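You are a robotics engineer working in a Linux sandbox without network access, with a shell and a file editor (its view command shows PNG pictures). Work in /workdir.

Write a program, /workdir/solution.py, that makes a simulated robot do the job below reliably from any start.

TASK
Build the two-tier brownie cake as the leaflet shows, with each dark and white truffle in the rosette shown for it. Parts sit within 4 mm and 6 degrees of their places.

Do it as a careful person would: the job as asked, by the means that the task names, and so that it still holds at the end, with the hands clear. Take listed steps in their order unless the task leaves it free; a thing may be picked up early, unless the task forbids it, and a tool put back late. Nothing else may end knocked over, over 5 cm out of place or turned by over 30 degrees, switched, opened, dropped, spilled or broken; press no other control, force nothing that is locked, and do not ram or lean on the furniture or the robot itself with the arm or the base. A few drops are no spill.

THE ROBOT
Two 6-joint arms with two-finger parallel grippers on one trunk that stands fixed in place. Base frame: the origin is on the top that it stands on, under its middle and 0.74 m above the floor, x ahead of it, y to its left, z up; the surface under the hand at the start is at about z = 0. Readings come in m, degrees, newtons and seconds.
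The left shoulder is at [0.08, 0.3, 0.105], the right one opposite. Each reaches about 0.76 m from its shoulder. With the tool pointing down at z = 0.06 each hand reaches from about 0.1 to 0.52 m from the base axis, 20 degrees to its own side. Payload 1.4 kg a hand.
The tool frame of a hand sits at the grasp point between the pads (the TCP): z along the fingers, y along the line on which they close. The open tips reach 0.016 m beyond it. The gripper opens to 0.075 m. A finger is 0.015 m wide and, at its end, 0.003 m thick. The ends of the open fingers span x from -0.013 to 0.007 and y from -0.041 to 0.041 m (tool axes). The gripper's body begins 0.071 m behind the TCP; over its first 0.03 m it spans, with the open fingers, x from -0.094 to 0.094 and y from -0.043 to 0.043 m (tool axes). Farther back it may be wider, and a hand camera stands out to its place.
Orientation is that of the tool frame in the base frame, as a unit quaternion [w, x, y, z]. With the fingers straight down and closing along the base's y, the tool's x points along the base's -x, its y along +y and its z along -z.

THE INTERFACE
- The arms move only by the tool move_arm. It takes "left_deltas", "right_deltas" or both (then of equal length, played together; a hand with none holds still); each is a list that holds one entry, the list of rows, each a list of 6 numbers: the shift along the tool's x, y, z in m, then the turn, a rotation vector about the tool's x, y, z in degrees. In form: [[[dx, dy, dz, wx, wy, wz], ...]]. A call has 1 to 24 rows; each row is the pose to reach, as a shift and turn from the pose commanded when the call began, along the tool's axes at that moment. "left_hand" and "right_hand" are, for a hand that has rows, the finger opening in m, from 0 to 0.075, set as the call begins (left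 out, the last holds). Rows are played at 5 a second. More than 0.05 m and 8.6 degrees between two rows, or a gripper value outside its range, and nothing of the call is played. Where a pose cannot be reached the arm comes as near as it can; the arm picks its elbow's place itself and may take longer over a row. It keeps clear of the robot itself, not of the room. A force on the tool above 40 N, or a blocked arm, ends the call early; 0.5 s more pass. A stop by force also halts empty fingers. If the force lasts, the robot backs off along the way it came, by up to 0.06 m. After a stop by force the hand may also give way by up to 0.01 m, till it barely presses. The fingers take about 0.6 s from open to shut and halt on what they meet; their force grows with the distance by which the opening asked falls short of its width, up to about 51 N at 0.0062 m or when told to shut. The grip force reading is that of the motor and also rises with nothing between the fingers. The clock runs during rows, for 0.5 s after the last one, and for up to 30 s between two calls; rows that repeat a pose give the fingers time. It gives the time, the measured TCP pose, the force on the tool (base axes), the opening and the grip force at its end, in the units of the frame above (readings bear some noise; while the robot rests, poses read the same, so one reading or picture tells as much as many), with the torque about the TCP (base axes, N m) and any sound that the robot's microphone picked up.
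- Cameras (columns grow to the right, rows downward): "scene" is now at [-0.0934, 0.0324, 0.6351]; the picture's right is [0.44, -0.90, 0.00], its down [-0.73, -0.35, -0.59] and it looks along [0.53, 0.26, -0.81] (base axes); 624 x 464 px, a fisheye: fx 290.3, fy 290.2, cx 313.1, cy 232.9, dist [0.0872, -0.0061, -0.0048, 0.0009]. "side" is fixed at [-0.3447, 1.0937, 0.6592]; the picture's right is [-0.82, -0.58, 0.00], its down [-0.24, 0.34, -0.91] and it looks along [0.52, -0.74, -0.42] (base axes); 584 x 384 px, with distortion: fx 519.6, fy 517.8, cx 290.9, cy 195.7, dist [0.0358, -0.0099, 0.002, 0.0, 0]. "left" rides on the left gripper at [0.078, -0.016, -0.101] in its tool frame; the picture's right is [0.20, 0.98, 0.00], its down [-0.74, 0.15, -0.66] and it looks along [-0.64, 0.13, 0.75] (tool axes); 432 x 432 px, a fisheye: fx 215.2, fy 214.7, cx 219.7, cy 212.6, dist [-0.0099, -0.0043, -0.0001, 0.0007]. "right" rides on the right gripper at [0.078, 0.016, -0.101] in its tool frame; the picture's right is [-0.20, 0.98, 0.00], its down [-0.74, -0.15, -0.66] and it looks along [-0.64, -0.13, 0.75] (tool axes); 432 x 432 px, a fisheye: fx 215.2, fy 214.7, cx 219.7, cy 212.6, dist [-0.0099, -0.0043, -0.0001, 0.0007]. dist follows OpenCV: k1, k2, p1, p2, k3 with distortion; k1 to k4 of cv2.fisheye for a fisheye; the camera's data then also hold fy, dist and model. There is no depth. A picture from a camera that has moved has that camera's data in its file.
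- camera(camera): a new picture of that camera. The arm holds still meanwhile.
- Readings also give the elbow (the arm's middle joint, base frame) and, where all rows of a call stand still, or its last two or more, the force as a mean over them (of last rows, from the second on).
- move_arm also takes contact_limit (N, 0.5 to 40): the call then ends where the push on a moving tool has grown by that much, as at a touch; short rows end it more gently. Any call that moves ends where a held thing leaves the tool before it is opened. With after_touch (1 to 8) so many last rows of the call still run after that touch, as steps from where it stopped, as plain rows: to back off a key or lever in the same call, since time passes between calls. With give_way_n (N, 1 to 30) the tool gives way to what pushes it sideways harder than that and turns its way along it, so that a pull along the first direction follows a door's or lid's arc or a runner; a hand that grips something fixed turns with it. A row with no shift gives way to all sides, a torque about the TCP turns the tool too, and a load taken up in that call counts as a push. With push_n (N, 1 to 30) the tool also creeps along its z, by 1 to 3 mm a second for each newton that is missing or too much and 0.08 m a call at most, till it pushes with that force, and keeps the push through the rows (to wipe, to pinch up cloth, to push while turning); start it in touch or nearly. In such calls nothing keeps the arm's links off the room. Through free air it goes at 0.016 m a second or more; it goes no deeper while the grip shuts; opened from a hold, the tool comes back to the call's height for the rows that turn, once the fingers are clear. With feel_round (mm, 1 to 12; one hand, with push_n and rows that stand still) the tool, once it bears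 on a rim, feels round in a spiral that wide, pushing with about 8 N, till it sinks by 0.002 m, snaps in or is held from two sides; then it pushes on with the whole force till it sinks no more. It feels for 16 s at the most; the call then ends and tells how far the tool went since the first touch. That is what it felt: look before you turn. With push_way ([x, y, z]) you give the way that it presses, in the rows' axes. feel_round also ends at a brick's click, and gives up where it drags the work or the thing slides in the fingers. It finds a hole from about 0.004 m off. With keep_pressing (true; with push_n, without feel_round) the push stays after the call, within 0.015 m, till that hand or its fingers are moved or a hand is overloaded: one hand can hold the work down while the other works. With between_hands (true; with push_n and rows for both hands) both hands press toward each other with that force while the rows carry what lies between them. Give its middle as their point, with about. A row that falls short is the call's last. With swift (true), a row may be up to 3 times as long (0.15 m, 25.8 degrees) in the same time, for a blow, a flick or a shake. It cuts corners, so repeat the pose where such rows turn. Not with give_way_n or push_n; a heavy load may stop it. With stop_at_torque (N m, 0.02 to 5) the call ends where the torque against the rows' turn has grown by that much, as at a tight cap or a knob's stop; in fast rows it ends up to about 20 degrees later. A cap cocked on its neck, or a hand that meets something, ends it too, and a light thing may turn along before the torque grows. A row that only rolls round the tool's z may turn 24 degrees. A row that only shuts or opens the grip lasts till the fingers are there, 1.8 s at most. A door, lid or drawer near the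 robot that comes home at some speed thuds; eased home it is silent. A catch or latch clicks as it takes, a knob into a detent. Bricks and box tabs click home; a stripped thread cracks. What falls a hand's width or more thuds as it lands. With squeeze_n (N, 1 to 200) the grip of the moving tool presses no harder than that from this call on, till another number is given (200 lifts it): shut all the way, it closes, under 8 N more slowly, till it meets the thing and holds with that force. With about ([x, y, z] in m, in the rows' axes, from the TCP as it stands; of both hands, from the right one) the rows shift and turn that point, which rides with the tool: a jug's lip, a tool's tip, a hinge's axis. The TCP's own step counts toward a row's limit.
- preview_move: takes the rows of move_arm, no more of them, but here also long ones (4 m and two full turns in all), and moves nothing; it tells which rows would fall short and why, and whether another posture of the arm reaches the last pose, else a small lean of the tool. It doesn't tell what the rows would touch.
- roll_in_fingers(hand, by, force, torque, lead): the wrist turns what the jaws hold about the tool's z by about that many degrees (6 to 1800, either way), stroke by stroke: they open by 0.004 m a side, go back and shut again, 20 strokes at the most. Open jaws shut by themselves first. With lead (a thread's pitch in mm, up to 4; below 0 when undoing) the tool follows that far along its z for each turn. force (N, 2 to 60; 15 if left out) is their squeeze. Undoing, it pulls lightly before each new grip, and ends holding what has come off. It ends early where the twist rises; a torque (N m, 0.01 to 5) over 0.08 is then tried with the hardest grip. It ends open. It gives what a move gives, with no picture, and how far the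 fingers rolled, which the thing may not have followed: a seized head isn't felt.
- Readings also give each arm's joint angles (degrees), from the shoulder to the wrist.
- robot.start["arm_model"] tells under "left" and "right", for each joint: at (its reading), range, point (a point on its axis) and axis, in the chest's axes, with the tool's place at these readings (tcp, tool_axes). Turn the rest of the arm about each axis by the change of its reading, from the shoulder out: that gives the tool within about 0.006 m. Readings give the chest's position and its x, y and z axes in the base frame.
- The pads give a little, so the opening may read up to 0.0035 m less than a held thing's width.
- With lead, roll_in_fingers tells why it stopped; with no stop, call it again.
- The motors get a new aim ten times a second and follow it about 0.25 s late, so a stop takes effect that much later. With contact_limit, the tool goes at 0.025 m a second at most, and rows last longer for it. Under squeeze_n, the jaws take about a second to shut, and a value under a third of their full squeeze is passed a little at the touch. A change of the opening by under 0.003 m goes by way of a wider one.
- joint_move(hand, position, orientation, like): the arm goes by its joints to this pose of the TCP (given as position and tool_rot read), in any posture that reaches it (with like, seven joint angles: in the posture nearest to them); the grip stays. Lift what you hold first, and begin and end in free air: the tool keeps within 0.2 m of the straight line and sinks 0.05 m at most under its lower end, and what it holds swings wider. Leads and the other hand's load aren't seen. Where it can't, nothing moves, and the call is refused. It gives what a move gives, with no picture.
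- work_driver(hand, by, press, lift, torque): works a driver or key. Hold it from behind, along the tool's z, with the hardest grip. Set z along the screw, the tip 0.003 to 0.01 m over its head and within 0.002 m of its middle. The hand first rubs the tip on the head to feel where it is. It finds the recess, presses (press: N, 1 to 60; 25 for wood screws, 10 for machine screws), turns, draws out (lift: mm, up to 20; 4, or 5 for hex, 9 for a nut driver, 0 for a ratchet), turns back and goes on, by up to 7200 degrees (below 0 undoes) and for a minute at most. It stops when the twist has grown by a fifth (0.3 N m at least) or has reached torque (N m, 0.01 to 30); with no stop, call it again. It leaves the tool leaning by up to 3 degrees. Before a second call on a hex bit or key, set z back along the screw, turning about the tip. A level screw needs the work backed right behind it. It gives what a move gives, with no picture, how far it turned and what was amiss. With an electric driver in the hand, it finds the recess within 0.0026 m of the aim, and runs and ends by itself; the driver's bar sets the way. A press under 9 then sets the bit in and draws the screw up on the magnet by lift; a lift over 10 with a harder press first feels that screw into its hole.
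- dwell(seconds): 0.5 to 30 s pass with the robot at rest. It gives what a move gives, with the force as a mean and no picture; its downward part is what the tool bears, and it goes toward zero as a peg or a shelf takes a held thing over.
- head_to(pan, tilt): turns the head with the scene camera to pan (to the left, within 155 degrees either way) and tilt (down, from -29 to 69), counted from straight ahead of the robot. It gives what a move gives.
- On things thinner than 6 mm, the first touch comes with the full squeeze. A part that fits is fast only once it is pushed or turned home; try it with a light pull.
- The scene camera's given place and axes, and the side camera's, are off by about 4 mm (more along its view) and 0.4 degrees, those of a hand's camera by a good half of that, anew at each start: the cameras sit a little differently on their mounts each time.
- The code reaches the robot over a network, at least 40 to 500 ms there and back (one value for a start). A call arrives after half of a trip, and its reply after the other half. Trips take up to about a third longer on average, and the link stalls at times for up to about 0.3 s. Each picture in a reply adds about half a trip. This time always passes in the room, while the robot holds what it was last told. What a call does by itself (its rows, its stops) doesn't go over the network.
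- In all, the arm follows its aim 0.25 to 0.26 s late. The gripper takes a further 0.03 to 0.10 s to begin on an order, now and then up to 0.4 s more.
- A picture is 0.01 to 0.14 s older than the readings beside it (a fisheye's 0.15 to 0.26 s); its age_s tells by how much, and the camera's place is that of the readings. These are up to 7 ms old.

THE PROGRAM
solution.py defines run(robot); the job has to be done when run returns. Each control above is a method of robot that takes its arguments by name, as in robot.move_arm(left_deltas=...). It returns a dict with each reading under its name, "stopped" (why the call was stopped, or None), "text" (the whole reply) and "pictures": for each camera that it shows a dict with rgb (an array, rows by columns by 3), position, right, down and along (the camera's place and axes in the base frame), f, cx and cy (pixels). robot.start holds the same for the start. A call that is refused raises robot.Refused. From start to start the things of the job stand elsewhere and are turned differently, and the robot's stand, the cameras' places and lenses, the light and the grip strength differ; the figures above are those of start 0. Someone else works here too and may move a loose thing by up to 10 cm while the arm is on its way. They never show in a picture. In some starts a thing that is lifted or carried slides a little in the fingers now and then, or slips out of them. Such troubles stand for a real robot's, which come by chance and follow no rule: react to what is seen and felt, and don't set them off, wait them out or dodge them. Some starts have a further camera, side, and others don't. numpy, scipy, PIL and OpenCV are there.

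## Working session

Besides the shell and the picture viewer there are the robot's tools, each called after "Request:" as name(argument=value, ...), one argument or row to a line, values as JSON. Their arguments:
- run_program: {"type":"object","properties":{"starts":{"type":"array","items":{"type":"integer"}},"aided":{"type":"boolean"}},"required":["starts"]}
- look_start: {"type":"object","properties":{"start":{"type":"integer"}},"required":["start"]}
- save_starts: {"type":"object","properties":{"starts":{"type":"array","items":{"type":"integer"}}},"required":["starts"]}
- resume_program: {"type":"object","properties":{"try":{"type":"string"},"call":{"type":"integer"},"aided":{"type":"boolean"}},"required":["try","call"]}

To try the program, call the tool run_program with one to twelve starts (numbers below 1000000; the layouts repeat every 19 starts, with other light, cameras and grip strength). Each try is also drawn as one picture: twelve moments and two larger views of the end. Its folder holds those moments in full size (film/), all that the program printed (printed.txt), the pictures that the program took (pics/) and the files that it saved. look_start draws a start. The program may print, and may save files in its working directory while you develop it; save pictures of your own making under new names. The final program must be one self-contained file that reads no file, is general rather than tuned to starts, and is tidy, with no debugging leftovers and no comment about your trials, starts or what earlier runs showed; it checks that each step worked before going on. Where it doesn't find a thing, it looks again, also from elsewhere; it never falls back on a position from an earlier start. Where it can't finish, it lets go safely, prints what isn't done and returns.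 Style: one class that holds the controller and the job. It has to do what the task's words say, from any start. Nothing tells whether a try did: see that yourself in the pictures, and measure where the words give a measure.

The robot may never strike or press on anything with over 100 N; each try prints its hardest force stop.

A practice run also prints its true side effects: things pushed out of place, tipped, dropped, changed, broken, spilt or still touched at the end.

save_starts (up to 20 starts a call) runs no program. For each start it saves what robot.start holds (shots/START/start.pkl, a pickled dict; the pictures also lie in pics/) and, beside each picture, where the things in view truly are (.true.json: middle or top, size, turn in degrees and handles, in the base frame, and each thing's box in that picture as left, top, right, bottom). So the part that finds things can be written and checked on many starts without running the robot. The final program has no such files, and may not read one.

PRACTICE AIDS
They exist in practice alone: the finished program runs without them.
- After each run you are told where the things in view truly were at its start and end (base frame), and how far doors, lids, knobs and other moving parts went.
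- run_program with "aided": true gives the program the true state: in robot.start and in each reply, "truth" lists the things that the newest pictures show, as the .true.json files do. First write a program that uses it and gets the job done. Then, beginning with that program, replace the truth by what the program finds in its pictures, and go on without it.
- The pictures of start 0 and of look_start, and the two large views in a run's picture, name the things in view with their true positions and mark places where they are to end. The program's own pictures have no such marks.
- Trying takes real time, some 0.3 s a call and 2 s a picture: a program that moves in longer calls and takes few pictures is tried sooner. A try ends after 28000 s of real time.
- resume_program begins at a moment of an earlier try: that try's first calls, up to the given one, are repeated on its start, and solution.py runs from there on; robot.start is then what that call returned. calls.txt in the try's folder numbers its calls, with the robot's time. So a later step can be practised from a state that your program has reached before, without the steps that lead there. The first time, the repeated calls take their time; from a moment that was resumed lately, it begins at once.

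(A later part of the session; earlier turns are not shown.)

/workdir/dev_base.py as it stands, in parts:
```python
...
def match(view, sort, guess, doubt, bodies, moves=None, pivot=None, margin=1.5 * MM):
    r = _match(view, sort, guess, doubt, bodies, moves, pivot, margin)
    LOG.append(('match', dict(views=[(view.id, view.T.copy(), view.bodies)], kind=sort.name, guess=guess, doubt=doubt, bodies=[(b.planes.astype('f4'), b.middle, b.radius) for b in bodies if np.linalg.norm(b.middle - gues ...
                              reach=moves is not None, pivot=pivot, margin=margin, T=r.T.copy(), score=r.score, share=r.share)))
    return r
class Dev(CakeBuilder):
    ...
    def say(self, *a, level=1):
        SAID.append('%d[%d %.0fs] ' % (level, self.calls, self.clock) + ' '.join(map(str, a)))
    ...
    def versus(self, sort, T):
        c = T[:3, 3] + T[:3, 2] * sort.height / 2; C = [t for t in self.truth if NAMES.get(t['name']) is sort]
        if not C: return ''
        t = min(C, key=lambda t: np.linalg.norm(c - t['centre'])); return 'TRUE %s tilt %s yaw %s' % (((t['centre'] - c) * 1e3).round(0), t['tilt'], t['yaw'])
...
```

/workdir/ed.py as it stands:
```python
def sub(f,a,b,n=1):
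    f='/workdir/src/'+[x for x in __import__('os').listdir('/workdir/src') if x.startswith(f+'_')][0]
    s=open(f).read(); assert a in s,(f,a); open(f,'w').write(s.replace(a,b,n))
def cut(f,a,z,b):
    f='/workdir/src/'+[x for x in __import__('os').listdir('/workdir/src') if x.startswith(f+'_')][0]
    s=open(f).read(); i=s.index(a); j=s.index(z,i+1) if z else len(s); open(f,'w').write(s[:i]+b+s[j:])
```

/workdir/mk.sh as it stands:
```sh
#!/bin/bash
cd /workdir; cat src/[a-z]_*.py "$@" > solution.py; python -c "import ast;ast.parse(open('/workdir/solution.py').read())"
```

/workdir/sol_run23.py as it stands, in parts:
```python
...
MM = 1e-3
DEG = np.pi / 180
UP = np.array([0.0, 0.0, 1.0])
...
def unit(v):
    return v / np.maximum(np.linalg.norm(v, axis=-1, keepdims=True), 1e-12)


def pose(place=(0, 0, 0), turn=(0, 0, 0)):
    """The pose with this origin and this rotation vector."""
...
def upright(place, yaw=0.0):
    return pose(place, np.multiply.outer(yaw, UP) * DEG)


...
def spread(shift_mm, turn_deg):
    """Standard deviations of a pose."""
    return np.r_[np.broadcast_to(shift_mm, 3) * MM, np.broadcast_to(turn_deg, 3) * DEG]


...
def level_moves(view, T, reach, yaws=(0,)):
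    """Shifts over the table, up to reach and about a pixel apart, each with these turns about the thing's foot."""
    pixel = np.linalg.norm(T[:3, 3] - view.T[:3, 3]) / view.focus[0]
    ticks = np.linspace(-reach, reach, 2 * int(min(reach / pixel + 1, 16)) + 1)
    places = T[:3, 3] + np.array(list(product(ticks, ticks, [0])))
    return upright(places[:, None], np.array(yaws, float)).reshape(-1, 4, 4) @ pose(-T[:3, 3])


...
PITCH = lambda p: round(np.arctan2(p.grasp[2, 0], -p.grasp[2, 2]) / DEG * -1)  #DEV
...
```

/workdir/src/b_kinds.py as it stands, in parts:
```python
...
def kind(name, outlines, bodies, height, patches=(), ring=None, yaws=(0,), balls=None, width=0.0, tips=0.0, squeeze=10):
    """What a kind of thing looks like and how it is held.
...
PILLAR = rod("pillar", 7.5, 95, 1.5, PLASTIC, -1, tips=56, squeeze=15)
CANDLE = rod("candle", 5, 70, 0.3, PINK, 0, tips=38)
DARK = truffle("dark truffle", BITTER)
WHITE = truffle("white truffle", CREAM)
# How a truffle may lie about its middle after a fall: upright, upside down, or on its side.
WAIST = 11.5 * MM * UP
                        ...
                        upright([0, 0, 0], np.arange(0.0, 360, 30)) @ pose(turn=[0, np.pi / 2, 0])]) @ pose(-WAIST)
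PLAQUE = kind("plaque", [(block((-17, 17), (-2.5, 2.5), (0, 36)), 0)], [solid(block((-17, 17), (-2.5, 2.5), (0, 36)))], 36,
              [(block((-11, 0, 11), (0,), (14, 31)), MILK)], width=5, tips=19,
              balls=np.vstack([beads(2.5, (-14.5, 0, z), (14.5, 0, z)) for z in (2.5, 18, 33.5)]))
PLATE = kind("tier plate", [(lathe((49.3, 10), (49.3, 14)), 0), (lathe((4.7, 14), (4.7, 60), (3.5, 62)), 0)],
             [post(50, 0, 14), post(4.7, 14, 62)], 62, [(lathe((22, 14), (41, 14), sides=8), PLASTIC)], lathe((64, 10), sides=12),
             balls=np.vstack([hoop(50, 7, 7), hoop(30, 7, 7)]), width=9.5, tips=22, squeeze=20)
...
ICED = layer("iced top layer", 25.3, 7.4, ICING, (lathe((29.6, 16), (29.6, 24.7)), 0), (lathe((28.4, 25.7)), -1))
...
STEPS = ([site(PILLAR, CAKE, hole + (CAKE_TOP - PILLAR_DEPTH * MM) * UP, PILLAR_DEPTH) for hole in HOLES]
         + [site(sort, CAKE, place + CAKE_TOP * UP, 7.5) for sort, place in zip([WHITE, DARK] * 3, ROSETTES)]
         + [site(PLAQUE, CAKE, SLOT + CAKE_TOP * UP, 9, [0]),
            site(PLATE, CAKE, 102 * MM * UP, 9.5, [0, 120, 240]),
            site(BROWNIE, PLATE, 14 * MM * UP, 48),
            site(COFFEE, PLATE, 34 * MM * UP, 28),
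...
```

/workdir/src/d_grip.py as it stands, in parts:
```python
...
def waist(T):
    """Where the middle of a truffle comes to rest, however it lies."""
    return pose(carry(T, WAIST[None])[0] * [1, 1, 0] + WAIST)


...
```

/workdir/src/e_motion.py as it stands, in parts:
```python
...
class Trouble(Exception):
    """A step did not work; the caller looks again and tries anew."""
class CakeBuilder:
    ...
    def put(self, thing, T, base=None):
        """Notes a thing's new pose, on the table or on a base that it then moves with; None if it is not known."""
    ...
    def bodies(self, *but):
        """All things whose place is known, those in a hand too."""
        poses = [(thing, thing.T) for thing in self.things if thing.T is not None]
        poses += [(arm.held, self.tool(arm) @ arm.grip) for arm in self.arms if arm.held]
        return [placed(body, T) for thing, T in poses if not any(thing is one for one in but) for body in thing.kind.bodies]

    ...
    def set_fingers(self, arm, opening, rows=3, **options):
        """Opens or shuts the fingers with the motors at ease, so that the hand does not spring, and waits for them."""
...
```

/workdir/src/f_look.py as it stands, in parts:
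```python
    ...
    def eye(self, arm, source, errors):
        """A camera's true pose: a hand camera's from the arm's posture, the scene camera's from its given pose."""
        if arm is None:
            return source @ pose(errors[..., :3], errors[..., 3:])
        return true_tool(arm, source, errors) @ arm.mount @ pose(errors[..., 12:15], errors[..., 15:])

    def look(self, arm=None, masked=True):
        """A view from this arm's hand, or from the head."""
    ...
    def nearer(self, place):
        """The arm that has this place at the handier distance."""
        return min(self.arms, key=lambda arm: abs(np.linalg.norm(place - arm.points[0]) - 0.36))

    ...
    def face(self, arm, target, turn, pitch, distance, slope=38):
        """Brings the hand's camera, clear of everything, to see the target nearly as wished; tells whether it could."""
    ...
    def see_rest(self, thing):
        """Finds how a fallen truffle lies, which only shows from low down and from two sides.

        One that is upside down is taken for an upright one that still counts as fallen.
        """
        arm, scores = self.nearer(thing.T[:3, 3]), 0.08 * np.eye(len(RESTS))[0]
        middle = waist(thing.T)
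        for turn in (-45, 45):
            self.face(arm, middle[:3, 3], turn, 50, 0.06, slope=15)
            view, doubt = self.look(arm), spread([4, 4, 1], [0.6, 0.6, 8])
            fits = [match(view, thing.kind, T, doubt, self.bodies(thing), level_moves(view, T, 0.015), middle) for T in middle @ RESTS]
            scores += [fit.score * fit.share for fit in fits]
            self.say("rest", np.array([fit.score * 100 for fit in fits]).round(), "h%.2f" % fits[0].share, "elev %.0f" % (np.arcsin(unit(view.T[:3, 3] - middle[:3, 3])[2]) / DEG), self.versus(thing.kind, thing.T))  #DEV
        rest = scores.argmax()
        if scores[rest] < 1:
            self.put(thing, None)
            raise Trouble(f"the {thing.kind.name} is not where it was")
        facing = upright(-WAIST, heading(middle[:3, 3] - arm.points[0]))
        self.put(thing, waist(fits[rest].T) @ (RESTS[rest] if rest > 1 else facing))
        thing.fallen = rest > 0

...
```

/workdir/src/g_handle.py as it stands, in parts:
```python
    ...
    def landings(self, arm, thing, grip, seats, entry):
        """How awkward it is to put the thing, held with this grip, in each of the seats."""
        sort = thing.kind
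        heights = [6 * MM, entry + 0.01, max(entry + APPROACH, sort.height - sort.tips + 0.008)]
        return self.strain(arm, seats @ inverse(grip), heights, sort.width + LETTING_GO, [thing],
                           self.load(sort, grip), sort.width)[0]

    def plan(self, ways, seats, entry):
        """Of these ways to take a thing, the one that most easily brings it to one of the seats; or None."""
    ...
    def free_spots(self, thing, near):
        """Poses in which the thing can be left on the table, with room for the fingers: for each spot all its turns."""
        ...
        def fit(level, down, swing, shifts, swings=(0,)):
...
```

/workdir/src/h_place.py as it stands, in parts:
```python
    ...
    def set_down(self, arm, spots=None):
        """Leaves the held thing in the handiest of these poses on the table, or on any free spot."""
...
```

```bash
cd /workdir && cat > x8.py <<'EOF'
class Drop(Dev):
    """Dev only: lets parts fall once, to practise the recovery."""
    dropped = None
    def pick(self, plan):
        super().pick(plan)
        arm, thing = plan.arm, plan.thing
        if self.dropped is None: self.dropped = []
        k = [i for i, t in enumerate(self.things) if t is thing][0]
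        if thing.kind in (WHITE, DARK) and k not in self.dropped and len(self.dropped) < 4:
            self.dropped.append(k); n = len(self.dropped)
            ang = [90, 150, 0, 100][n - 1]
            if ang:
                tipped = pose(1.5 * WAIST, [0, ang * DEG, 0]) @ pose(-WAIST)
                for turns in self.free_spots(thing, thing.last)[:8]:
                    if np.isfinite(self.landings(arm, thing, arm.grip, turns @ tipped, 0)).any(): break
                else: ang = 0
            self.say('DROP', thing.kind.name, ang)
            if ang:
                self.set_down(arm, turns @ tipped); self.put(thing, None); thing.fallen = True
            else:
                self.set_fingers(arm, arm.width + 0.008); self.set_fingers(arm, 0, rows=5)
            raise Trouble('induced')
    def grasps(self, thing):
        ways = super().grasps(thing)
        if thing.kind in (WHITE, DARK) and not thing.fallen and len(self.dropped or []) in (0, 1, 3) and not any(self.things[k] is thing for k in self.dropped or []):
            for w in ways: w.cost += 3 * abs(PITCH(w) - 56) / 10
            ways.sort(key=lambda w: w.cost)
        return ways
STEPS[:] = STEPS[3:9]
_Dev = Dev; Dev = Drop
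EOF
cat > x9.py <<'EOF'
class Drop(Dev):
    """Dev only: lets parts fall once, to practise the recovery."""
    dropped = ()
    def rise(self, arm, height):
        if arm.held and arm.held.kind in (PILLAR, PLAQUE, CANDLE, PLATE, ICED) and arm.held.kind.name not in self.dropped:
            self.dropped += (arm.held.kind.name,); self.say('DROP', arm.held.kind.name)
            self.set_fingers(arm, arm.width + 0.006); super().rise(arm, 0.06); self.set_fingers(arm, 0, rows=5)
            raise Trouble('induced')
        super().rise(arm, height)
del STEPS[3:9]
_Dev = Dev; Dev = Drop
EOF
./mk.sh dev_base.py x8.py && ls runs | tail -5
```

```text
023_start122
023_start123
024_start112
024_start117
024_start122
```

Request:
run_program(
  starts=[105,110],
  aided=true,
)

```text
start 105: the program ran to its end; ended at 1201 s after 557 calls; force stops 0; side effects: none; picture: runs/025_start105/film.png
truly, at the start (base frame, m): glazed brownie cake middle [0.323, 0.147, 0.031], turned -86.0 degrees; cake pillar middle [0.46, 0.46, 0.052], turned -90.0 degrees; cake pillar middle [0.46, 0.415, 0.052], turned -90.0 degrees; cake pillar middle [0.46, 0.37, 0.052], turned -90.0 degrees; tier plate middle [0.193, 0.367, 0.031], turned -25.0 degrees; brownie layer middle [0.348, 0.374, 0.01], turned 82.0 degrees; coffee sponge layer middle [0.478, -0.086, 0.01], turned 97.0 degrees; iced top layer middle [0.18, -0.132, 0.013], turned 153.0 degrees; pink candle middle [0.385, -0.195, 0.039], turned -90.0 degrees; chocolate plaque middle [0.385, -0.244, 0.022], turned -90.0 degrees; dark truffle middle [0.514, -0.151, 0.011], turned -4.0 degrees; white truffle middle [0.454, -0.307, 0.011], turned -13.0 degrees; dark truffle middle [0.3, -0.15, 0.011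], turned 124.0 degrees; white truffle middle [0.23, -0.245, 0.011], turned -74.0 degrees; dark truffle middle [0.33, -0.082, 0.011], turned 105.0 degrees; white truffle middle [0.323, -0.272, 0.011], turned -153.0 degrees
truly, at the end (base frame, m): glazed brownie cake middle [0.323, 0.147, 0.031], turned -86.0 degrees; cake pillar middle [0.46, 0.46, 0.052], turned -90.0 degrees; cake pillar middle [0.46, 0.415, 0.052], turned -90.0 degrees; cake pillar middle [0.46, 0.37, 0.052], turned -90.0 degrees; tier plate middle [0.193, 0.367, 0.031], turned -25.0 degrees; brownie layer middle [0.348, 0.374, 0.01], turned 82.0 degrees; coffee sponge layer middle [0.478, -0.086, 0.01], turned 97.0 degrees; iced top layer middle [0.18, -0.132, 0.013], turned 153.0 degrees; pink candle middle [0.385, -0.195, 0.039], turned -90.0 degrees; chocolate plaque middle [0.385, -0.244, 0.022], turned -90.0 degrees; dark truffle middle [0.317, 0.223, 0.063], turned 58.0 degrees; white truffle middle [0.328, 0.072, 0.063], turned 105.0 degrees; dark truffle middle [0.391, 0.114, 0.063], turned 157.0 degrees; white truffle middle [0.385, 0.19, 0.063], turned 76.0 degrees; dark truffle middle [0.26, 0.105, 0.063], turned 172.0 degrees; white truffle middle [0.254, 0.18, 0.063], turned -40.0 degrees
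1[557 1201s] cpu 98 troubles 9

start 110: the program ran to its end; ended at 1215 s after 498 calls; force stops 0; side effects: none; picture: runs/025_start110/film.png
truly, at the start (base frame, m): glazed brownie cake middle [0.276, 0.156, 0.031], turned 93.0 degrees; cake pillar middle [0.46, 0.46, 0.052], turned -90.0 degrees; cake pillar middle [0.46, 0.415, 0.052], turned -90.0 degrees; cake pillar middle [0.46, 0.37, 0.052], turned -90.0 degrees; tier plate middle [0.284, 0.372, 0.031], turned -13.0 degrees; brownie layer middle [0.345, 0.541, 0.01], turned 10.0 degrees; coffee sponge layer middle [0.158, -0.18, 0.01], turned -2.0 degrees; iced top layer middle [0.548, -0.263, 0.013], turned -162.0 degrees; pink candle middle [0.385, -0.195, 0.039], turned -90.0 degrees; chocolate plaque middle [0.385, -0.244, 0.022], turned -90.0 degrees; dark truffle middle [0.215, -0.023, 0.011], turned -132.0 degrees; white truffle middle [0.287, -0.061, 0.011], turned -115.0 degrees; dark truffle middle [0.446, -0.182, 0.011], turned -9.0 degrees; white truffle middle [0.262, -0.116, 0.011], turned -175.0 degrees; dark truffle middle [0.403, -0.076, 0.011], turned 129.0 degrees; white truffle middle [0.434, -0.022, 0.011], turned -19.0 degrees
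truly, at the end (base frame, m): glazed brownie cake middle [0.276, 0.156, 0.031], turned 93.0 degrees; cake pillar middle [0.46, 0.46, 0.052], turned -90.0 degrees; cake pillar middle [0.46, 0.415, 0.052], turned -90.0 degrees; cake pillar middle [0.46, 0.37, 0.052], turned -90.0 degrees; tier plate middle [0.284, 0.372, 0.031], turned -13.0 degrees; brownie layer middle [0.345, 0.541, 0.01], turned 10.0 degrees; coffee sponge layer middle [0.158, -0.18, 0.01], turned -2.0 degrees; iced top layer middle [0.548, -0.263, 0.013], turned -162.0 degrees; pink candle middle [0.385, -0.195, 0.039], turned -90.0 degrees; chocolate plaque middle [0.385, -0.244, 0.022], turned -90.0 degrees; dark truffle middle [0.208, 0.19, 0.063], turned -70.0 degrees; white truffle middle [0.212, 0.116, 0.063], turned 151.0 degrees; dark truffle middle [0.28, 0.08, 0.063], turned 25.0 degrees; white truffle middle [0.343, 0.122, 0.063], turned -130.0 degrees; dark truffle middle [0.341, 0.197, 0.063], turned 145.0 degrees; white truffle middle [0.272, 0.231, 0.063], turned -115.0 degrees
1[498 1215s] cpu 147 troubles 11
```

```bash
cd /workdir && W=220 ./sd 25 105 1 | grep -v "^\[[0-9]*\] seat"; echo; W=220 ./sd 25 110 1 | grep -v "^\[[0-9]*\] seat"
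```

```text
[49] === white truffle right pitch 48 cost 8.9
[59] DROP white truffle 0
[64] TROUBLE induced
[72] === RELAY white truffle right pitch 32 cost 8.6 [205 -45]
[82] DROP white truffle 0
[87] TROUBLE induced
[95] === white truffle right pitch 16 cost 2.7
[98] GONE white truffle [234.3 -244.2 0]
[98] TROUBLE the white truffle is not where it was
[102] === white truffle right pitch -16 cost 6.1
[112] DROP white truffle 0
[116] TROUBLE induced
[126] rest [67 65 57 62 39 51 64 55 72 58 88 55 61 54] h1.00 elev 25 TRUE [-9 -2 1] tilt 90 yaw -66.0
[129] rest [51 65 90 94 56 49 79 63 94 100 68 51 53 47] h1.00 elev 24 TRUE [-9 -2 1] tilt 90 yaw -66.0
[129] === TURN right pitch 28 cost 4.0
[154] rest [78 65 67 57 56 68 50 47 71 52 52 68 60 51] h1.00 elev 25 TRUE [-14 9 -4] tilt 0 yaw 73.0
[157] rest [98 54 86 70 44 78 62 48 71 62 50 78 57 48] h1.00 elev 24 TRUE [-14 9 -4] tilt 0 yaw 73.0
[157] === white truffle left pitch 8 cost 2.5
[180] CHECK white truffle [1.5 -0.5 0.5 0.1 0.8 0.1] s1.00 h0.51 TRUE [-5 1 0] tilt 0 yaw 105.0
[180] === dark truffle left pitch 48 cost 8.8
[191] DROP dark truffle 0
[196] TROUBLE induced
[205] === dark truffle left pitch 24 cost 3.7
[228] CHECK dark truffle [2 -1.6 0.2 0.6 0.2 -0] s1.00 h0.49 TRUE [-5 0 -0] tilt 0 yaw 157.0
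[233] rest [45 63 65 72 68 65 61 58 68 83 100 72 73 54] h0.91 elev 24 TRUE [-5 1 1] tilt 90 yaw -30.0
[237] rest [62 73 49 90 96 71 53 75 73 80 98 75 52 57] h1.00 elev 25 TRUE [-5 1 1] tilt 90 yaw -30.0
[237] === TURN right pitch 20 cost 5.4
[265] rest [94 66 75 47 71 83 53 41 72 57 75 86 61 50] h1.00 elev 34 TRUE [-13 9 -4] tilt 0 yaw 32.0
[268] rest [95 83 79 75 70 77 63 83 93 59 50 68 59 83] h1.00 elev 44 TRUE [-13 9 -4] tilt 0 yaw 32.0
[268] === white truffle left pitch 8 cost 2.2
[289] CHECK white truffle [1.5 -0.9 0.6 0.2 0.2 -0.2] s0.96 h0.51 TRUE [-5 0 -0] tilt 0 yaw 76.0
[289] === RELAY dark truffle right pitch 16 cost 2.8 [385 -45]
[313] === dark truffle left pitch 16 cost 2.8
[340] CHECK dark truffle [1 -0.1 -0.1 -0.2 -0.1 -0.1] s1.00 h0.48 TRUE [-5 0 0] tilt 0 yaw 58.0
[344] rest [38 36 62 54 53 53 75 67 56 55 46 52 65 58] h1.00 elev 24 TRUE [-5 -0 2] tilt 139 yaw -25.0
[347] rest [44 40 53 51 74 47 43 45 63 65 74 51 59 40] h1.00 elev 24 TRUE [-5 -0 2] tilt 139 yaw -25.0
[347] TROUBLE the white truffle cannot be turned over
[353] rest [50 40 67 53 49 49 78 66 69 56 52 49 61 52] h1.00 elev 25 TRUE [-5 3 1] tilt 139 yaw -25.0
[356] rest [40 41 50 66 78 60 40 40 65 60 76 44 53 51] h1.00 elev 24 TRUE [-5 3 1] tilt 139 yaw -25.0
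[356] === TURN right pitch 28 cost 3.4
[360] see white truffle None s0.35 h1.00 chi -1
[360] TROUBLE the white truffle is not where it was
[367] rest [49 55 74 69 67 50 55 79 73 69 66 61 55 78] h1.00 elev 25 TRUE [-9 2 2] tilt 139 yaw -25.0
[370] rest [42 54 51 62 82 77 52 35 56 67 74 83 51 39] h1.00 elev 25 TRUE [-9 2 2] tilt 139 yaw -25.0
[370] TROUBLE the white truffle cannot be turned over
[376] rest [49 42 57 47 50 60 73 60 64 53 57 48 65 64] h1.00 elev 25 TRUE [-5 3 1] tilt 139 yaw -25.0
[379] rest [30 59 48 59 58 73 66 34 61 62 63 82 68 47] h1.00 elev 25 TRUE [-5 3 1] tilt 139 yaw -25.0
[379] === TURN right pitch 32 cost 7.8
[400] TROUBLE no clear way for the right arm
[410] rest [60 61 67 85 88 63 65 71 59 61 62 50 64 69] h1.00 elev 24 TRUE [-4 -1 -4] tilt 90 yaw -27.0
[413] rest [61 63 53 63 98 96 50 73 46 64 94 98 35 60] h1.00 elev 25 TRUE [-4 -1 -4] tilt 90 yaw -27.0
[413] === TURN right pitch -12 cost 3.2
[438] rest [90 65 67 59 56 64 52 79 68 46 52 62 53 82] h1.00 elev 24 TRUE [-7 -9 -4] tilt 0 yaw -66.0
[441] rest [96 51 61 55 78 86 61 52 66 56 78 71 47 49] h1.00 elev 25 TRUE [-7 -9 -4] tilt 0 yaw -66.0
[441] === white truffle left pitch 16 cost 2.8
[467] CHECK white truffle [1.8 -0.9 0.8 0.4 0 -0] s1.00 h0.52 TRUE [-5 0 0] tilt 0 yaw -40.0
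[471] rest [57 81 81 46 69 73 47 65 76 52 59 74 58 64] h1.00 elev 26 TRUE [-6 -1 0] tilt 180 yaw -43.0
[474] rest [75 86 65 50 60 85 63 55 70 49 69 85 60 51] h1.00 elev 25 TRUE [-6 -1 0] tilt 180 yaw -43.0
[474] === TURN right pitch 24 cost 3.8
[498] rest [63 44 46 54 46 69 80 75 41 64 66 89 100 96] h1.00 elev 25 TRUE [-8 4 -4] tilt 90 yaw 31.0
[501] rest [43 50 81 82 66 78 89 62 48 58 63 83 98 82] h1.00 elev 25 TRUE [-8 4 -4] tilt 90 yaw 31.0
[501] === TURN right pitch -12 cost 4.8
[526] rest [100 55 87 36 53 53 48 79 81 34 46 61 47 85] h1.00 elev 25 TRUE [-6 -7 -4] tilt 0 yaw 165.0
[529] rest [96 55 59 54 73 71 33 71 42 44 70 74 43 69] h1.00 elev 24 TRUE [-6 -7 -4] tilt 0 yaw 165.0
[529] === dark truffle left pitch 8 cost 2.5
[555] CHECK dark truffle [0.3 -0.2 -0.3 -0.1 -0.1 -0.1] s0.87 h0.51 TRUE [-5 1 -0] tilt 0 yaw 172.0
[557] cpu 98

[49] === white truffle left pitch 40 cost 10.0
[54] GONE white truffle [258.2 -112.5 0]
[54] TROUBLE the white truffle is not where it was
[60] === white truffle left pitch 40 cost 10.3
[72] DROP white truffle 0
[77] TROUBLE induced
[86] === white truffle left pitch 40 cost 11.0
[97] DROP white truffle 0
[100] TROUBLE induced
[106] === white truffle left pitch 16 cost 2.8
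[120] DROP white truffle 0
[125] TROUBLE induced
[139] rest [51 96 72 76 41 50 63 52 65 71 56 58 63 62] h1.00 elev 34 TRUE [-0 -3 0] tilt 180 yaw 101.0
[142] rest [71 98 81 83 70 76 79 58 80 82 51 70 75 61] h1.00 elev 24 TRUE [-0 -3 0] tilt 180 yaw 101.0
[142] === TURN left pitch 24 cost 5.4
[167] rest [61 55 70 85 91 54 58 54 64 94 90 67 72 48] h1.00 elev 23 TRUE [2 6 -5] tilt 90 yaw 131.0
[170] rest [49 65 54 83 85 71 78 63 63 98 100 52 81 53] h1.00 elev 24 TRUE [2 6 -5] tilt 90 yaw 131.0
[170] === TURN right pitch 32 cost 4.6
[195] rest [79 51 82 64 71 65 53 76 70 57 50 60 52 82] h1.00 elev 24 TRUE [-3 6 -4] tilt 0 yaw -163.0
[198] rest [90 51 77 48 63 76 59 61 69 41 72 73 51 46] h1.00 elev 23 TRUE [-3 6 -4] tilt 0 yaw -163.0
[198] === white truffle left pitch 8 cost 2.4
[228] CHECK white truffle [1.9 -0.6 0.6 0.4 0.9 -0] s1.00 h0.50 TRUE [3 -4 0] tilt 0 yaw -115.0
[228] === dark truffle right pitch 48 cost 9.0
[239] DROP dark truffle 0
[242] TROUBLE induced
[248] === dark truffle left pitch 8 cost 2.1
[271] CHECK dark truffle [0.3 -0.7 -0.1 0.3 -0.6 0] s0.87 h0.51 TRUE [3 -4 -0] tilt 0 yaw -70.0
[274] rest [0 0 0 0 0 0 0 0 0 0 0 0 0 0] h0.00 elev 35 TRUE [3 -6 1] tilt 90 yaw -145.0
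[277] rest [52 66 60 46 60 60 79 84 55 60 68 66 80 86] h1.00 elev 37 TRUE [3 -6 1] tilt 90 yaw -145.0
[277] TROUBLE the white truffle is not where it was
[285] rest [0 0 0 0 0 0 0 0 0 0 0 0 0 0] h0.00 elev 34 TRUE [3 -5 1] tilt 90 yaw -145.0
[288] rest [46 61 56 60 55 65 95 83 51 71 71 73 100 95] h1.00 elev 27 TRUE [3 -5 1] tilt 90 yaw -145.0
[288] TROUBLE the white truffle is not where it was
[296] rest [0 0 0 0 0 0 0 0 0 0 0 0 0 0] h0.00 elev 35 TRUE [3 -5 1] tilt 90 yaw -145.0
[299] rest [53 71 62 49 64 75 95 95 57 65 70 77 98 95] h1.00 elev 28 TRUE [3 -5 1] tilt 90 yaw -145.0
[299] TROUBLE the white truffle is not where it was
[307] rest [0 0 0 0 0 0 0 0 0 0 0 0 0 0] h0.00 elev 34 TRUE [3 -5 1] tilt 90 yaw -145.0
[310] rest [62 57 68 57 58 68 86 80 65 54 63 68 75 79] h1.00 elev 37 TRUE [3 -5 1] tilt 90 yaw -145.0
[310] TROUBLE the white truffle is not where it was
[318] rest [0 0 0 0 0 0 0 0 0 0 0 0 0 0] h0.00 elev 35 TRUE [3 -5 1] tilt 90 yaw -145.0
[321] rest [60 62 57 60 60 64 81 80 59 56 59 60 89 82] h1.00 elev 37 TRUE [3 -5 1] tilt 90 yaw -145.0
[321] TROUBLE the white truffle is not where it was
[329] rest [0 0 0 0 0 0 0 0 0 0 0 0 0 0] h0.00 elev 34 TRUE [4 -5 1] tilt 90 yaw -145.0
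[332] rest [44 66 58 50 64 75 92 93 58 63 73 63 98 93] h1.00 elev 28 TRUE [4 -5 1] tilt 90 yaw -145.0
[332] TROUBLE the white truffle is not where it was
[340] rest [0 0 0 0 0 0 0 0 0 0 0 0 0 0] h0.00 elev 35 TRUE [4 -5 1] tilt 90 yaw -145.0
[343] rest [43 64 58 57 66 75 97 95 63 67 72 64 100 95] h1.00 elev 27 TRUE [4 -5 1] tilt 90 yaw -145.0
[343] === TURN right pitch 24 cost 4.9
[372] rest [95 72 70 44 73 76 60 56 74 69 80 78 68 67] h1.00 elev 34 TRUE [16 -6 -4] tilt 0 yaw 124.0
[375] rest [93 69 81 63 74 69 58 83 79 61 54 67 60 82] h1.00 elev 34 TRUE [16 -6 -4] tilt 0 yaw 124.0
[375] === white truffle left pitch 8 cost 2.1
[398] CHECK white truffle [1.5 -0.6 0.7 0.4 0.7 0.1] s0.96 h0.51 TRUE [4 -2 0] tilt 0 yaw 151.0
[398] === dark truffle right pitch 16 cost 2.9
[424] CHECK dark truffle [1.1 1.6 1.1 -0.2 0.3 0.1] s0.79 h0.51 TRUE [4 -4 0] tilt 0 yaw 25.0
[430] rest [95 64 51 53 81 50 56 65 66 67 85 80 51 61] h1.00 elev 34 TRUE [3 -3 0] tilt 0 yaw -175.0
[433] rest [92 66 67 67 76 56 69 84 65 55 78 62 59 87] h1.00 elev 34 TRUE [3 -3 0] tilt 0 yaw -175.0
[433] === white truffle left pitch 8 cost 2.5
[455] CHECK white truffle [1.4 -0.2 0.3 0.3 0 0.1] s0.96 h0.51 TRUE [3 -3 -0] tilt 0 yaw -130.0
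[461] rest [100 54 83 53 61 45 53 81 75 50 58 51 53 79] h1.00 elev 24 TRUE [3 -5 0] tilt 0 yaw 130.0
[464] rest [97 62 66 51 83 83 40 71 71 45 81 78 39 71] h1.00 elev 27 TRUE [3 -5 0] tilt 0 yaw 130.0
[464] === dark truffle left pitch 24 cost 3.4
[497] CHECK dark truffle [2.8 -1.1 0.5 0.2 0.4 0.2] s0.92 h0.49 TRUE [5 -4 0] tilt 0 yaw 145.0
[498] cpu 147
```

```bash
cd /workdir && cat > p1.py <<'EOF'
from ed import *
cut('b', '# How a truffle may lie', 'PLAQUE = kind', '''# How a truffle may lie about its middle after a fall: upright, upside down, on its side or on its shoulder.
WAIST = 11.5 * MM * UP
RESTS = np.array([upright([0, 0, 0], yaw) @ pose(turn=[0, lean * DEG, 0]) @ pose(-WAIST)
                  for lean, yaw in [(0, 0), (180, 0), *product((90, 139), range(0, 360, 30))]])
''')
cut('f', '        arm, scores = self.nearer(thing.T[:3, 3])', '        facing = upright(-WAIST', '''        arm, middle, seen = self.nearer(thing.T[:3, 3]), waist(thing.T), []
        for turn in (-45, 45, 0, -90, 90):
            self.face(arm, middle[:3, 3], turn, 50, 0.06, slope=15)
            view, doubt = self.look(arm), spread([4, 4, 1], [0.6, 0.6, 8])
            fits = [match(view, thing.kind, T, doubt, self.bodies(thing), level_moves(view, T, 0.015), middle)
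                    for T in middle @ RESTS]
            seen += [fits] if fits[0].share > 0.7 else []
            self.say("rest", np.array([fit.score * 100 for fit in fits]).round(), "h%.2f" % fits[0].share, "elev %.0f" % (np.arcsin(unit(view.T[:3, 3] - middle[:3, 3])[2]) / DEG), self.versus(thing.kind, thing.T))  #DEV
            if len(seen) == 2:
                break
        scores = np.mean([[fit.score for fit in fits] for fits in seen or [fits]], 0) + 0.04 * np.eye(len(RESTS))[0]
        rest = scores.argmax()
        if not seen or scores[rest] < 0.5:
            self.put(thing, None)
            raise Trouble(f"the {thing.kind.name} is not where it was")
''')
sub('f', "self.put(thing, waist(fits[rest].T) @", "self.put(thing, waist(seen[-1][rest].T) @")
EOF
python p1.py && ./mk.sh dev_base.py x9.py && sed -n '/def see_rest/,/def calibrate/p' src/f_look.py
```

```text
    def see_rest(self, thing):
        """Finds how a fallen truffle lies, which only shows from low down and from two sides.

        One that is upside down is taken for an upright one that still counts as fallen.
        """
        arm, middle, seen = self.nearer(thing.T[:3, 3]), waist(thing.T), []
        for turn in (-45, 45, 0, -90, 90):
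            self.face(arm, middle[:3, 3], turn, 50, 0.06, slope=15)
            view, doubt = self.look(arm), spread([4, 4, 1], [0.6, 0.6, 8])
            fits = [match(view, thing.kind, T, doubt, self.bodies(thing), level_moves(view, T, 0.015), middle)
                    for T in middle @ RESTS]
            seen += [fits] if fits[0].share > 0.7 else []
            self.say("rest", np.array([fit.score * 100 for fit in fits]).round(), "h%.2f" % fits[0].share, "elev %.0f" % (np.arcsin(unit(view.T[:3, 3] - middle[:3, 3])[2]) / DEG), self.versus(thing.kind, thing.T))  #DEV
            if len(seen) == 2:
                break
        scores = np.mean([[fit.score for fit in fits] for fits in seen or [fits]], 0) + 0.04 * np.eye(len(RESTS))[0]
        rest = scores.argmax()
        if not seen or scores[rest] < 0.5:
            self.put(thing, None)
            raise Trouble(f"the {thing.kind.name} is not where it was")
        facing = upright(-WAIST, heading(middle[:3, 3] - arm.points[0]))
        self.put(thing, waist(seen[-1][rest].T) @ (RESTS[rest] if rest > 1 else facing))
        thing.fallen = rest > 0

    def calibrate(self, arm):
```

Request:
run_program(
  starts=[106,111],
  aided=true,
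)

```text
start 106: the program ran to its end; ended at 1631 s after 651 calls; force stops 0; side effects: none; picture: runs/026_start106/film.png
truly, at the start (base frame, m): glazed brownie cake middle [0.334, 0.135, 0.031], turned -91.0 degrees; cake pillar middle [0.46, 0.46, 0.052], turned -90.0 degrees; cake pillar middle [0.46, 0.415, 0.052], turned -90.0 degrees; cake pillar middle [0.46, 0.37, 0.052], turned -90.0 degrees; tier plate middle [0.328, 0.347, 0.031], turned 39.0 degrees; brownie layer middle [0.181, 0.368, 0.01], turned 112.0 degrees; coffee sponge layer middle [0.299, -0.111, 0.01], turned -105.0 degrees; iced top layer middle [0.509, 0.084, 0.013], turned 103.0 degrees; pink candle middle [0.385, -0.195, 0.039], turned -90.0 degrees; chocolate plaque middle [0.385, -0.244, 0.022], turned -90.0 degrees; dark truffle middle [0.45, -0.022, 0.011], turned -156.0 degrees; white truffle middle [0.428, -0.357, 0.011], turned -11.0 degrees; dark truffle middle [0.59, -0.06, 0.011], turned 141.0 degrees; white truffle middle [0.246, -0.33, 0.011], turned 98.0 degrees; dark truffle middle [0.435, -0.122, 0.011], turned -21.0 degrees; white truffle middle [0.251, -0.229, 0.011], turned -19.0 degrees
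truly, at the end (base frame, m): glazed brownie cake middle [0.334, 0.135, 0.031], turned -91.0 degrees; cake pillar middle [0.317, 0.107, 0.064], turned -156.0 degrees; cake pillar middle [0.367, 0.135, 0.064], turned 179.0 degrees; cake pillar middle [0.318, 0.165, 0.064], turned -136.0 degrees; tier plate middle [0.334, 0.136, 0.133], turned 28.0 degrees; brownie layer middle [0.333, 0.135, 0.126], turned 83.0 degrees; coffee sponge layer middle [0.333, 0.136, 0.146], turned -78.0 degrees; iced top layer middle [0.333, 0.135, 0.169], turned 57.0 degrees; pink candle middle [0.333, 0.136, 0.199], turned -40.0 degrees; chocolate plaque middle [0.248, 0.141, 0.07], turned -91.0 degrees; dark truffle middle [0.45, -0.022, 0.011], turned -156.0 degrees; white truffle middle [0.428, -0.357, 0.011], turned -11.0 degrees; dark truffle middle [0.59, -0.06, 0.011], turned 141.0 degrees; white truffle middle [0.246, -0.33, 0.011], turned 98.0 degrees; dark truffle middle [0.435, -0.122, 0.011], turned -21.0 degrees; white truffle middle [0.251, -0.229, 0.011], turned -19.0 degrees
1[651 1631s] cpu 67 troubles 7

start 111: the program ran to its end; ended at 1022 s after 470 calls; force stops 0; side effects: none; picture: runs/026_start111/film.png
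truly, at the start (base frame, m): glazed brownie cake middle [0.299, 0.051, 0.031], turned -90.0 degrees; cake pillar middle [0.46, 0.36, 0.052], turned -90.0 degrees; cake pillar middle [0.46, 0.315, 0.052], turned -90.0 degrees; cake pillar middle [0.46, 0.27, 0.052], turned -90.0 degrees; tier plate middle [0.282, 0.318, 0.031], turned 11.0 degrees; brownie layer middle [0.229, 0.482, 0.01], turned 6.0 degrees; coffee sponge layer middle [0.532, -0.311, 0.01], turned -95.0 degrees; iced top layer middle [0.312, -0.156, 0.013], turned 73.0 degrees; pink candle middle [0.385, -0.295, 0.039], turned -90.0 degrees; chocolate plaque middle [0.385, -0.344, 0.022], turned -90.0 degrees; dark truffle middle [0.386, -0.153, 0.011], turned 76.0 degrees; white truffle middle [0.312, -0.486, 0.011], turned 81.0 degrees; dark truffle middle [0.057, -0.115, 0.011], turned 10.0 degrees; white truffle middle [0.13, -0.059, 0.011], turned 70.0 degrees; dark truffle middle [0.185, -0.275, 0.011], turned -58.0 degrees; white truffle middle [0.44, -0.123, 0.011], turned 167.0 degrees
truly, at the end (base frame, m): glazed brownie cake middle [0.299, 0.051, 0.031], turned -90.0 degrees; cake pillar middle [0.282, 0.023, 0.064], turned -147.0 degrees; cake pillar middle [0.282, 0.08, 0.064], turned -76.0 degrees; cake pillar middle [0.332, 0.052, 0.064], turned -75.0 degrees; tier plate middle [0.299, 0.052, 0.133], turned -89.0 degrees; brownie layer middle [0.298, 0.053, 0.126], turned -86.0 degrees; coffee sponge layer middle [0.298, 0.052, 0.146], turned -50.0 degrees; iced top layer middle [0.299, 0.051, 0.169], turned 74.0 degrees; pink candle middle [0.3, 0.052, 0.199], turned -55.0 degrees; chocolate plaque middle [0.402, -0.344, 0.011], turned -90.0 degrees; dark truffle middle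 [0.386, -0.153, 0.011], turned 76.0 degrees; white truffle middle [0.312, -0.486, 0.011], turned 81.0 degrees; dark truffle middle [0.057, -0.115, 0.011], turned 10.0 degrees; white truffle middle [0.13, -0.059, 0.011], turned 70.0 degrees; dark truffle middle [0.185, -0.275, 0.011], turned -58.0 degrees; white truffle middle [0.44, -0.123, 0.011], turned 167.0 degrees
1[470 1022s] cpu 39 troubles 6
```

```bash
cd /workdir && W=200 ./sd 26 111 1 ; echo; W=200 ./sd 26 106 1 | grep -v "^\[[0-9]*\] seat" | awk '!/home/ || ++n<12'
```

```text
[50] === pillar left pitch 16 cost 2.0
[62] DROP pillar
[65] TROUBLE induced
[126] === pillar left pitch 16 cost 2.2
[131] home pillar s0.92 h0.72 c0.95
[148] seat [1 -1.1 -1.4]
[153] CHECK pillar [0.2 -0.2 0.3 -0.1 0 -0] s0.95 h0.59 TRUE [-1 -3 -0] tilt 0 yaw -75.0
[153] === pillar left pitch 16 cost 2.4
[179] seat [1.3 -1.8 -1.3]
[184] CHECK pillar [-0 0 0.2 0.4 0.1 -0.1] s0.96 h0.60 TRUE [-0 -3 -0] tilt 0 yaw -75.0
[184] === pillar left pitch 16 cost 0.9
[213] seat [1.3 -1.8 -2.2]
[218] CHECK pillar [-0.6 -0.6 -0 0.4 0.8 -0.1] s0.97 h0.59 TRUE [-1 -3 0] tilt 0 yaw -146.0
[218] === plaque right pitch 20 cost 4.2
[230] DROP plaque
[233] TROUBLE induced
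[251] seat [0.1 -0.2 -7.8]
[256] CHECK plaque [1.3 -2.1 -0.9 1.6 -1 -1] s0.54 h0.59 TRUE [190 -399 -59] tilt 121 yaw -90.0
[256] === tier plate left pitch 16 cost 1.6
[269] DROP tier plate
[272] TROUBLE induced
[277] === tier plate left pitch 16 cost 0.7
[280] GONE tier plate [278.8 318.4 0]
[280] see tier plate None s0.96 h1.00 chi 2
[280] TROUBLE the tier plate is not where it was
[284] === tier plate left pitch 16 cost 1.5
[300] sockets [-2.6 2.2 -1.2 0.5 -1.1 11] s0.92 h1.00 yaw -56.1 TRUE [-3 -4 -0] tilt 28 yaw -56.0
[304] SLID 3.6098836277480286
[308] seat [0.7 -0.5 2.1]
[313] CHECK tier plate [-0.6 0.2 2.9 0.6 0.1 -1.3] s0.90 h1.00 TRUE [0 -3 0] tilt 0 yaw -88.0
[313] === brownie layer left pitch 24 cost 2.7
[340] seat [1.2 -1.7 -1.5]
[345] CHECK brownie layer [0.8 -0.9 -1.5 -0.1 -0.5 -0.1] s0.83 h0.66 TRUE [-1 -3 -1] tilt 0 yaw -87.0
[345] === coffee sponge layer right pitch 24 cost 4.3
[366] seat [1.9 2.9 -2.7]
[371] CHECK coffee sponge layer [0.4 0.8 -1.4 -0.3 0.2 0.3] s0.87 h0.74 TRUE [-1 -3 -2] tilt 0 yaw -51.0
[371] === iced top layer right pitch 24 cost 3.4
[381] DROP iced top layer
[387] TROUBLE induced
[395] === iced top layer right pitch 24 cost 3.8
[414] seat [2.5 0.8 -1]
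[419] CHECK iced top layer [1.9 0.2 -1.4 -0 -0.4 0.2] s0.86 h0.91 TRUE [0 -4 -2] tilt 0 yaw 75.0
[419] === candle right pitch 32 cost 2.5
[428] DROP candle
[434] TROUBLE induced
[444] home candle s0.95 h0.73 c1.00
[444] === candle right pitch 32 cost 3.0
[463] seat [1.6 0.5 -0.4]
[468] CHECK candle [0.3 -0.2 -0.1 -0.1 0.1 0] s0.98 h0.70 TRUE [-1 -4 0] tilt 0 yaw -55.0
[470] cpu 39

[49] === pillar left pitch 16 cost 1.8
[62] DROP pillar
[65] TROUBLE induced
[126] === pillar left pitch 16 cost 1.8
[131] home pillar s0.67 h0.54 c0.00
[161] CHECK pillar [0.3 -0.1 0.2 0.2 0.6 0] s0.89 h0.60 TRUE [0 1 0] tilt 0 yaw 179.0
[190] === pillar left pitch 16 cost 0.8
[195] home pillar s0.72 h0.73 c0.03
[219] CHECK pillar [0.2 -0.2 0.2 -0.1 0.4 -0.1] s0.90 h0.60 TRUE [-0 2 -0] tilt 0 yaw -136.0
[253] home pillar s0.88 h0.74 c0.13
[295] home pillar s0.00 h0.00 c0.00
[297] home pillar s0.72 h0.75 c0.24
[299] home pillar s0.00 h0.00 c0.00
[313] home pillar s0.00 h0.00 c0.00
[315] home pillar s0.69 h0.73 c0.00
[317] home pillar s1.00 h0.75 c0.61
[317] === pillar left pitch 16 cost 1.0
[346] CHECK pillar [0.5 -0.1 0.3 0.1 0.1 -0.2] s1.00 h0.59 TRUE [0 1 -0] tilt 0 yaw -156.0
[346] === plaque right pitch 24 cost 3.9
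[357] DROP plaque
[360] TROUBLE induced
[383] CHECK plaque [2.2 -2.5 -1 0.4 -0.4 1.8] s0.40 h0.59 TRUE [138 -382 -47] tilt 0 yaw -90.0
[386] CHECK plaque [3 -0.6 -0.3 1.3 2.9 -0.4] s0.43 h0.59 TRUE [138 -381 -48] tilt 0 yaw -90.0
[388] CHECK plaque [-3.3 -1.6 -1.2 -0.5 -2.9 1] s0.34 h0.59 TRUE [137 -383 -49] tilt 0 yaw -90.0
[388] TROUBLE the plaque is not seen in its place
[396] home plaque s1.00 h0.58 c0.75
[396] === plaque right pitch 44 cost 8.2
[419] CHECK plaque [0.1 1.8 1.8 -0.5 -0.2 -0.3] s0.96 h0.64 TRUE [1 4 -1] tilt 0 yaw -91.0
[419] === tier plate left pitch 24 cost 1.7
[430] DROP tier plate
[436] TROUBLE induced
[444] === tier plate left pitch 24 cost 1.8
[461] sockets [-0.2 1.1 -1.3 -1.1 -0.2 35.2] s0.86 h1.00 yaw 32.2 TRUE [-2 1 0] tilt 28 yaw 33.0
[477] CHECK tier plate [0 -0.1 2.2 0.2 0.3 2.5] s0.91 h1.00 TRUE [0 0 0] tilt 0 yaw 29.0
[477] === brownie layer left pitch 16 cost 4.9
[481] GONE brownie layer [181.9 367 0]
[481] TROUBLE the brownie layer is not where it was
[485] === brownie layer left pitch 16 cost 4.8
[513] CHECK brownie layer [0.5 -1 -1.3 -0.2 -0.4 0.4] s0.90 h0.67 TRUE [0 1 -2] tilt 0 yaw 84.0
[513] === coffee sponge layer left pitch 24 cost 3.5
[542] CHECK coffee sponge layer [1.1 -0.8 -1.5 -0.1 -0.1 -0] s0.85 h0.75 TRUE [1 1 -2] tilt 0 yaw -77.0
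[542] === iced top layer left pitch 24 cost 3.9
[553] DROP iced top layer
[558] TROUBLE induced
[564] === iced top layer left pitch 24 cost 4.4
[593] CHECK iced top layer [1.8 -0.2 -1.1 0.1 -0.4 1] s0.84 h0.87 TRUE [1 1 -2] tilt 0 yaw 57.0
[593] === candle left pitch 40 cost 4.5
[604] DROP candle
[610] TROUBLE induced
[622] home candle s1.00 h0.71 c1.00
[622] === candle right pitch 48 cost 4.8
[649] CHECK candle [-0.2 0.7 -0.1 0.3 0.2 0] s0.97 h0.71 TRUE [-1 -0 -1] tilt 0 yaw -40.0
[651] cpu 67
```

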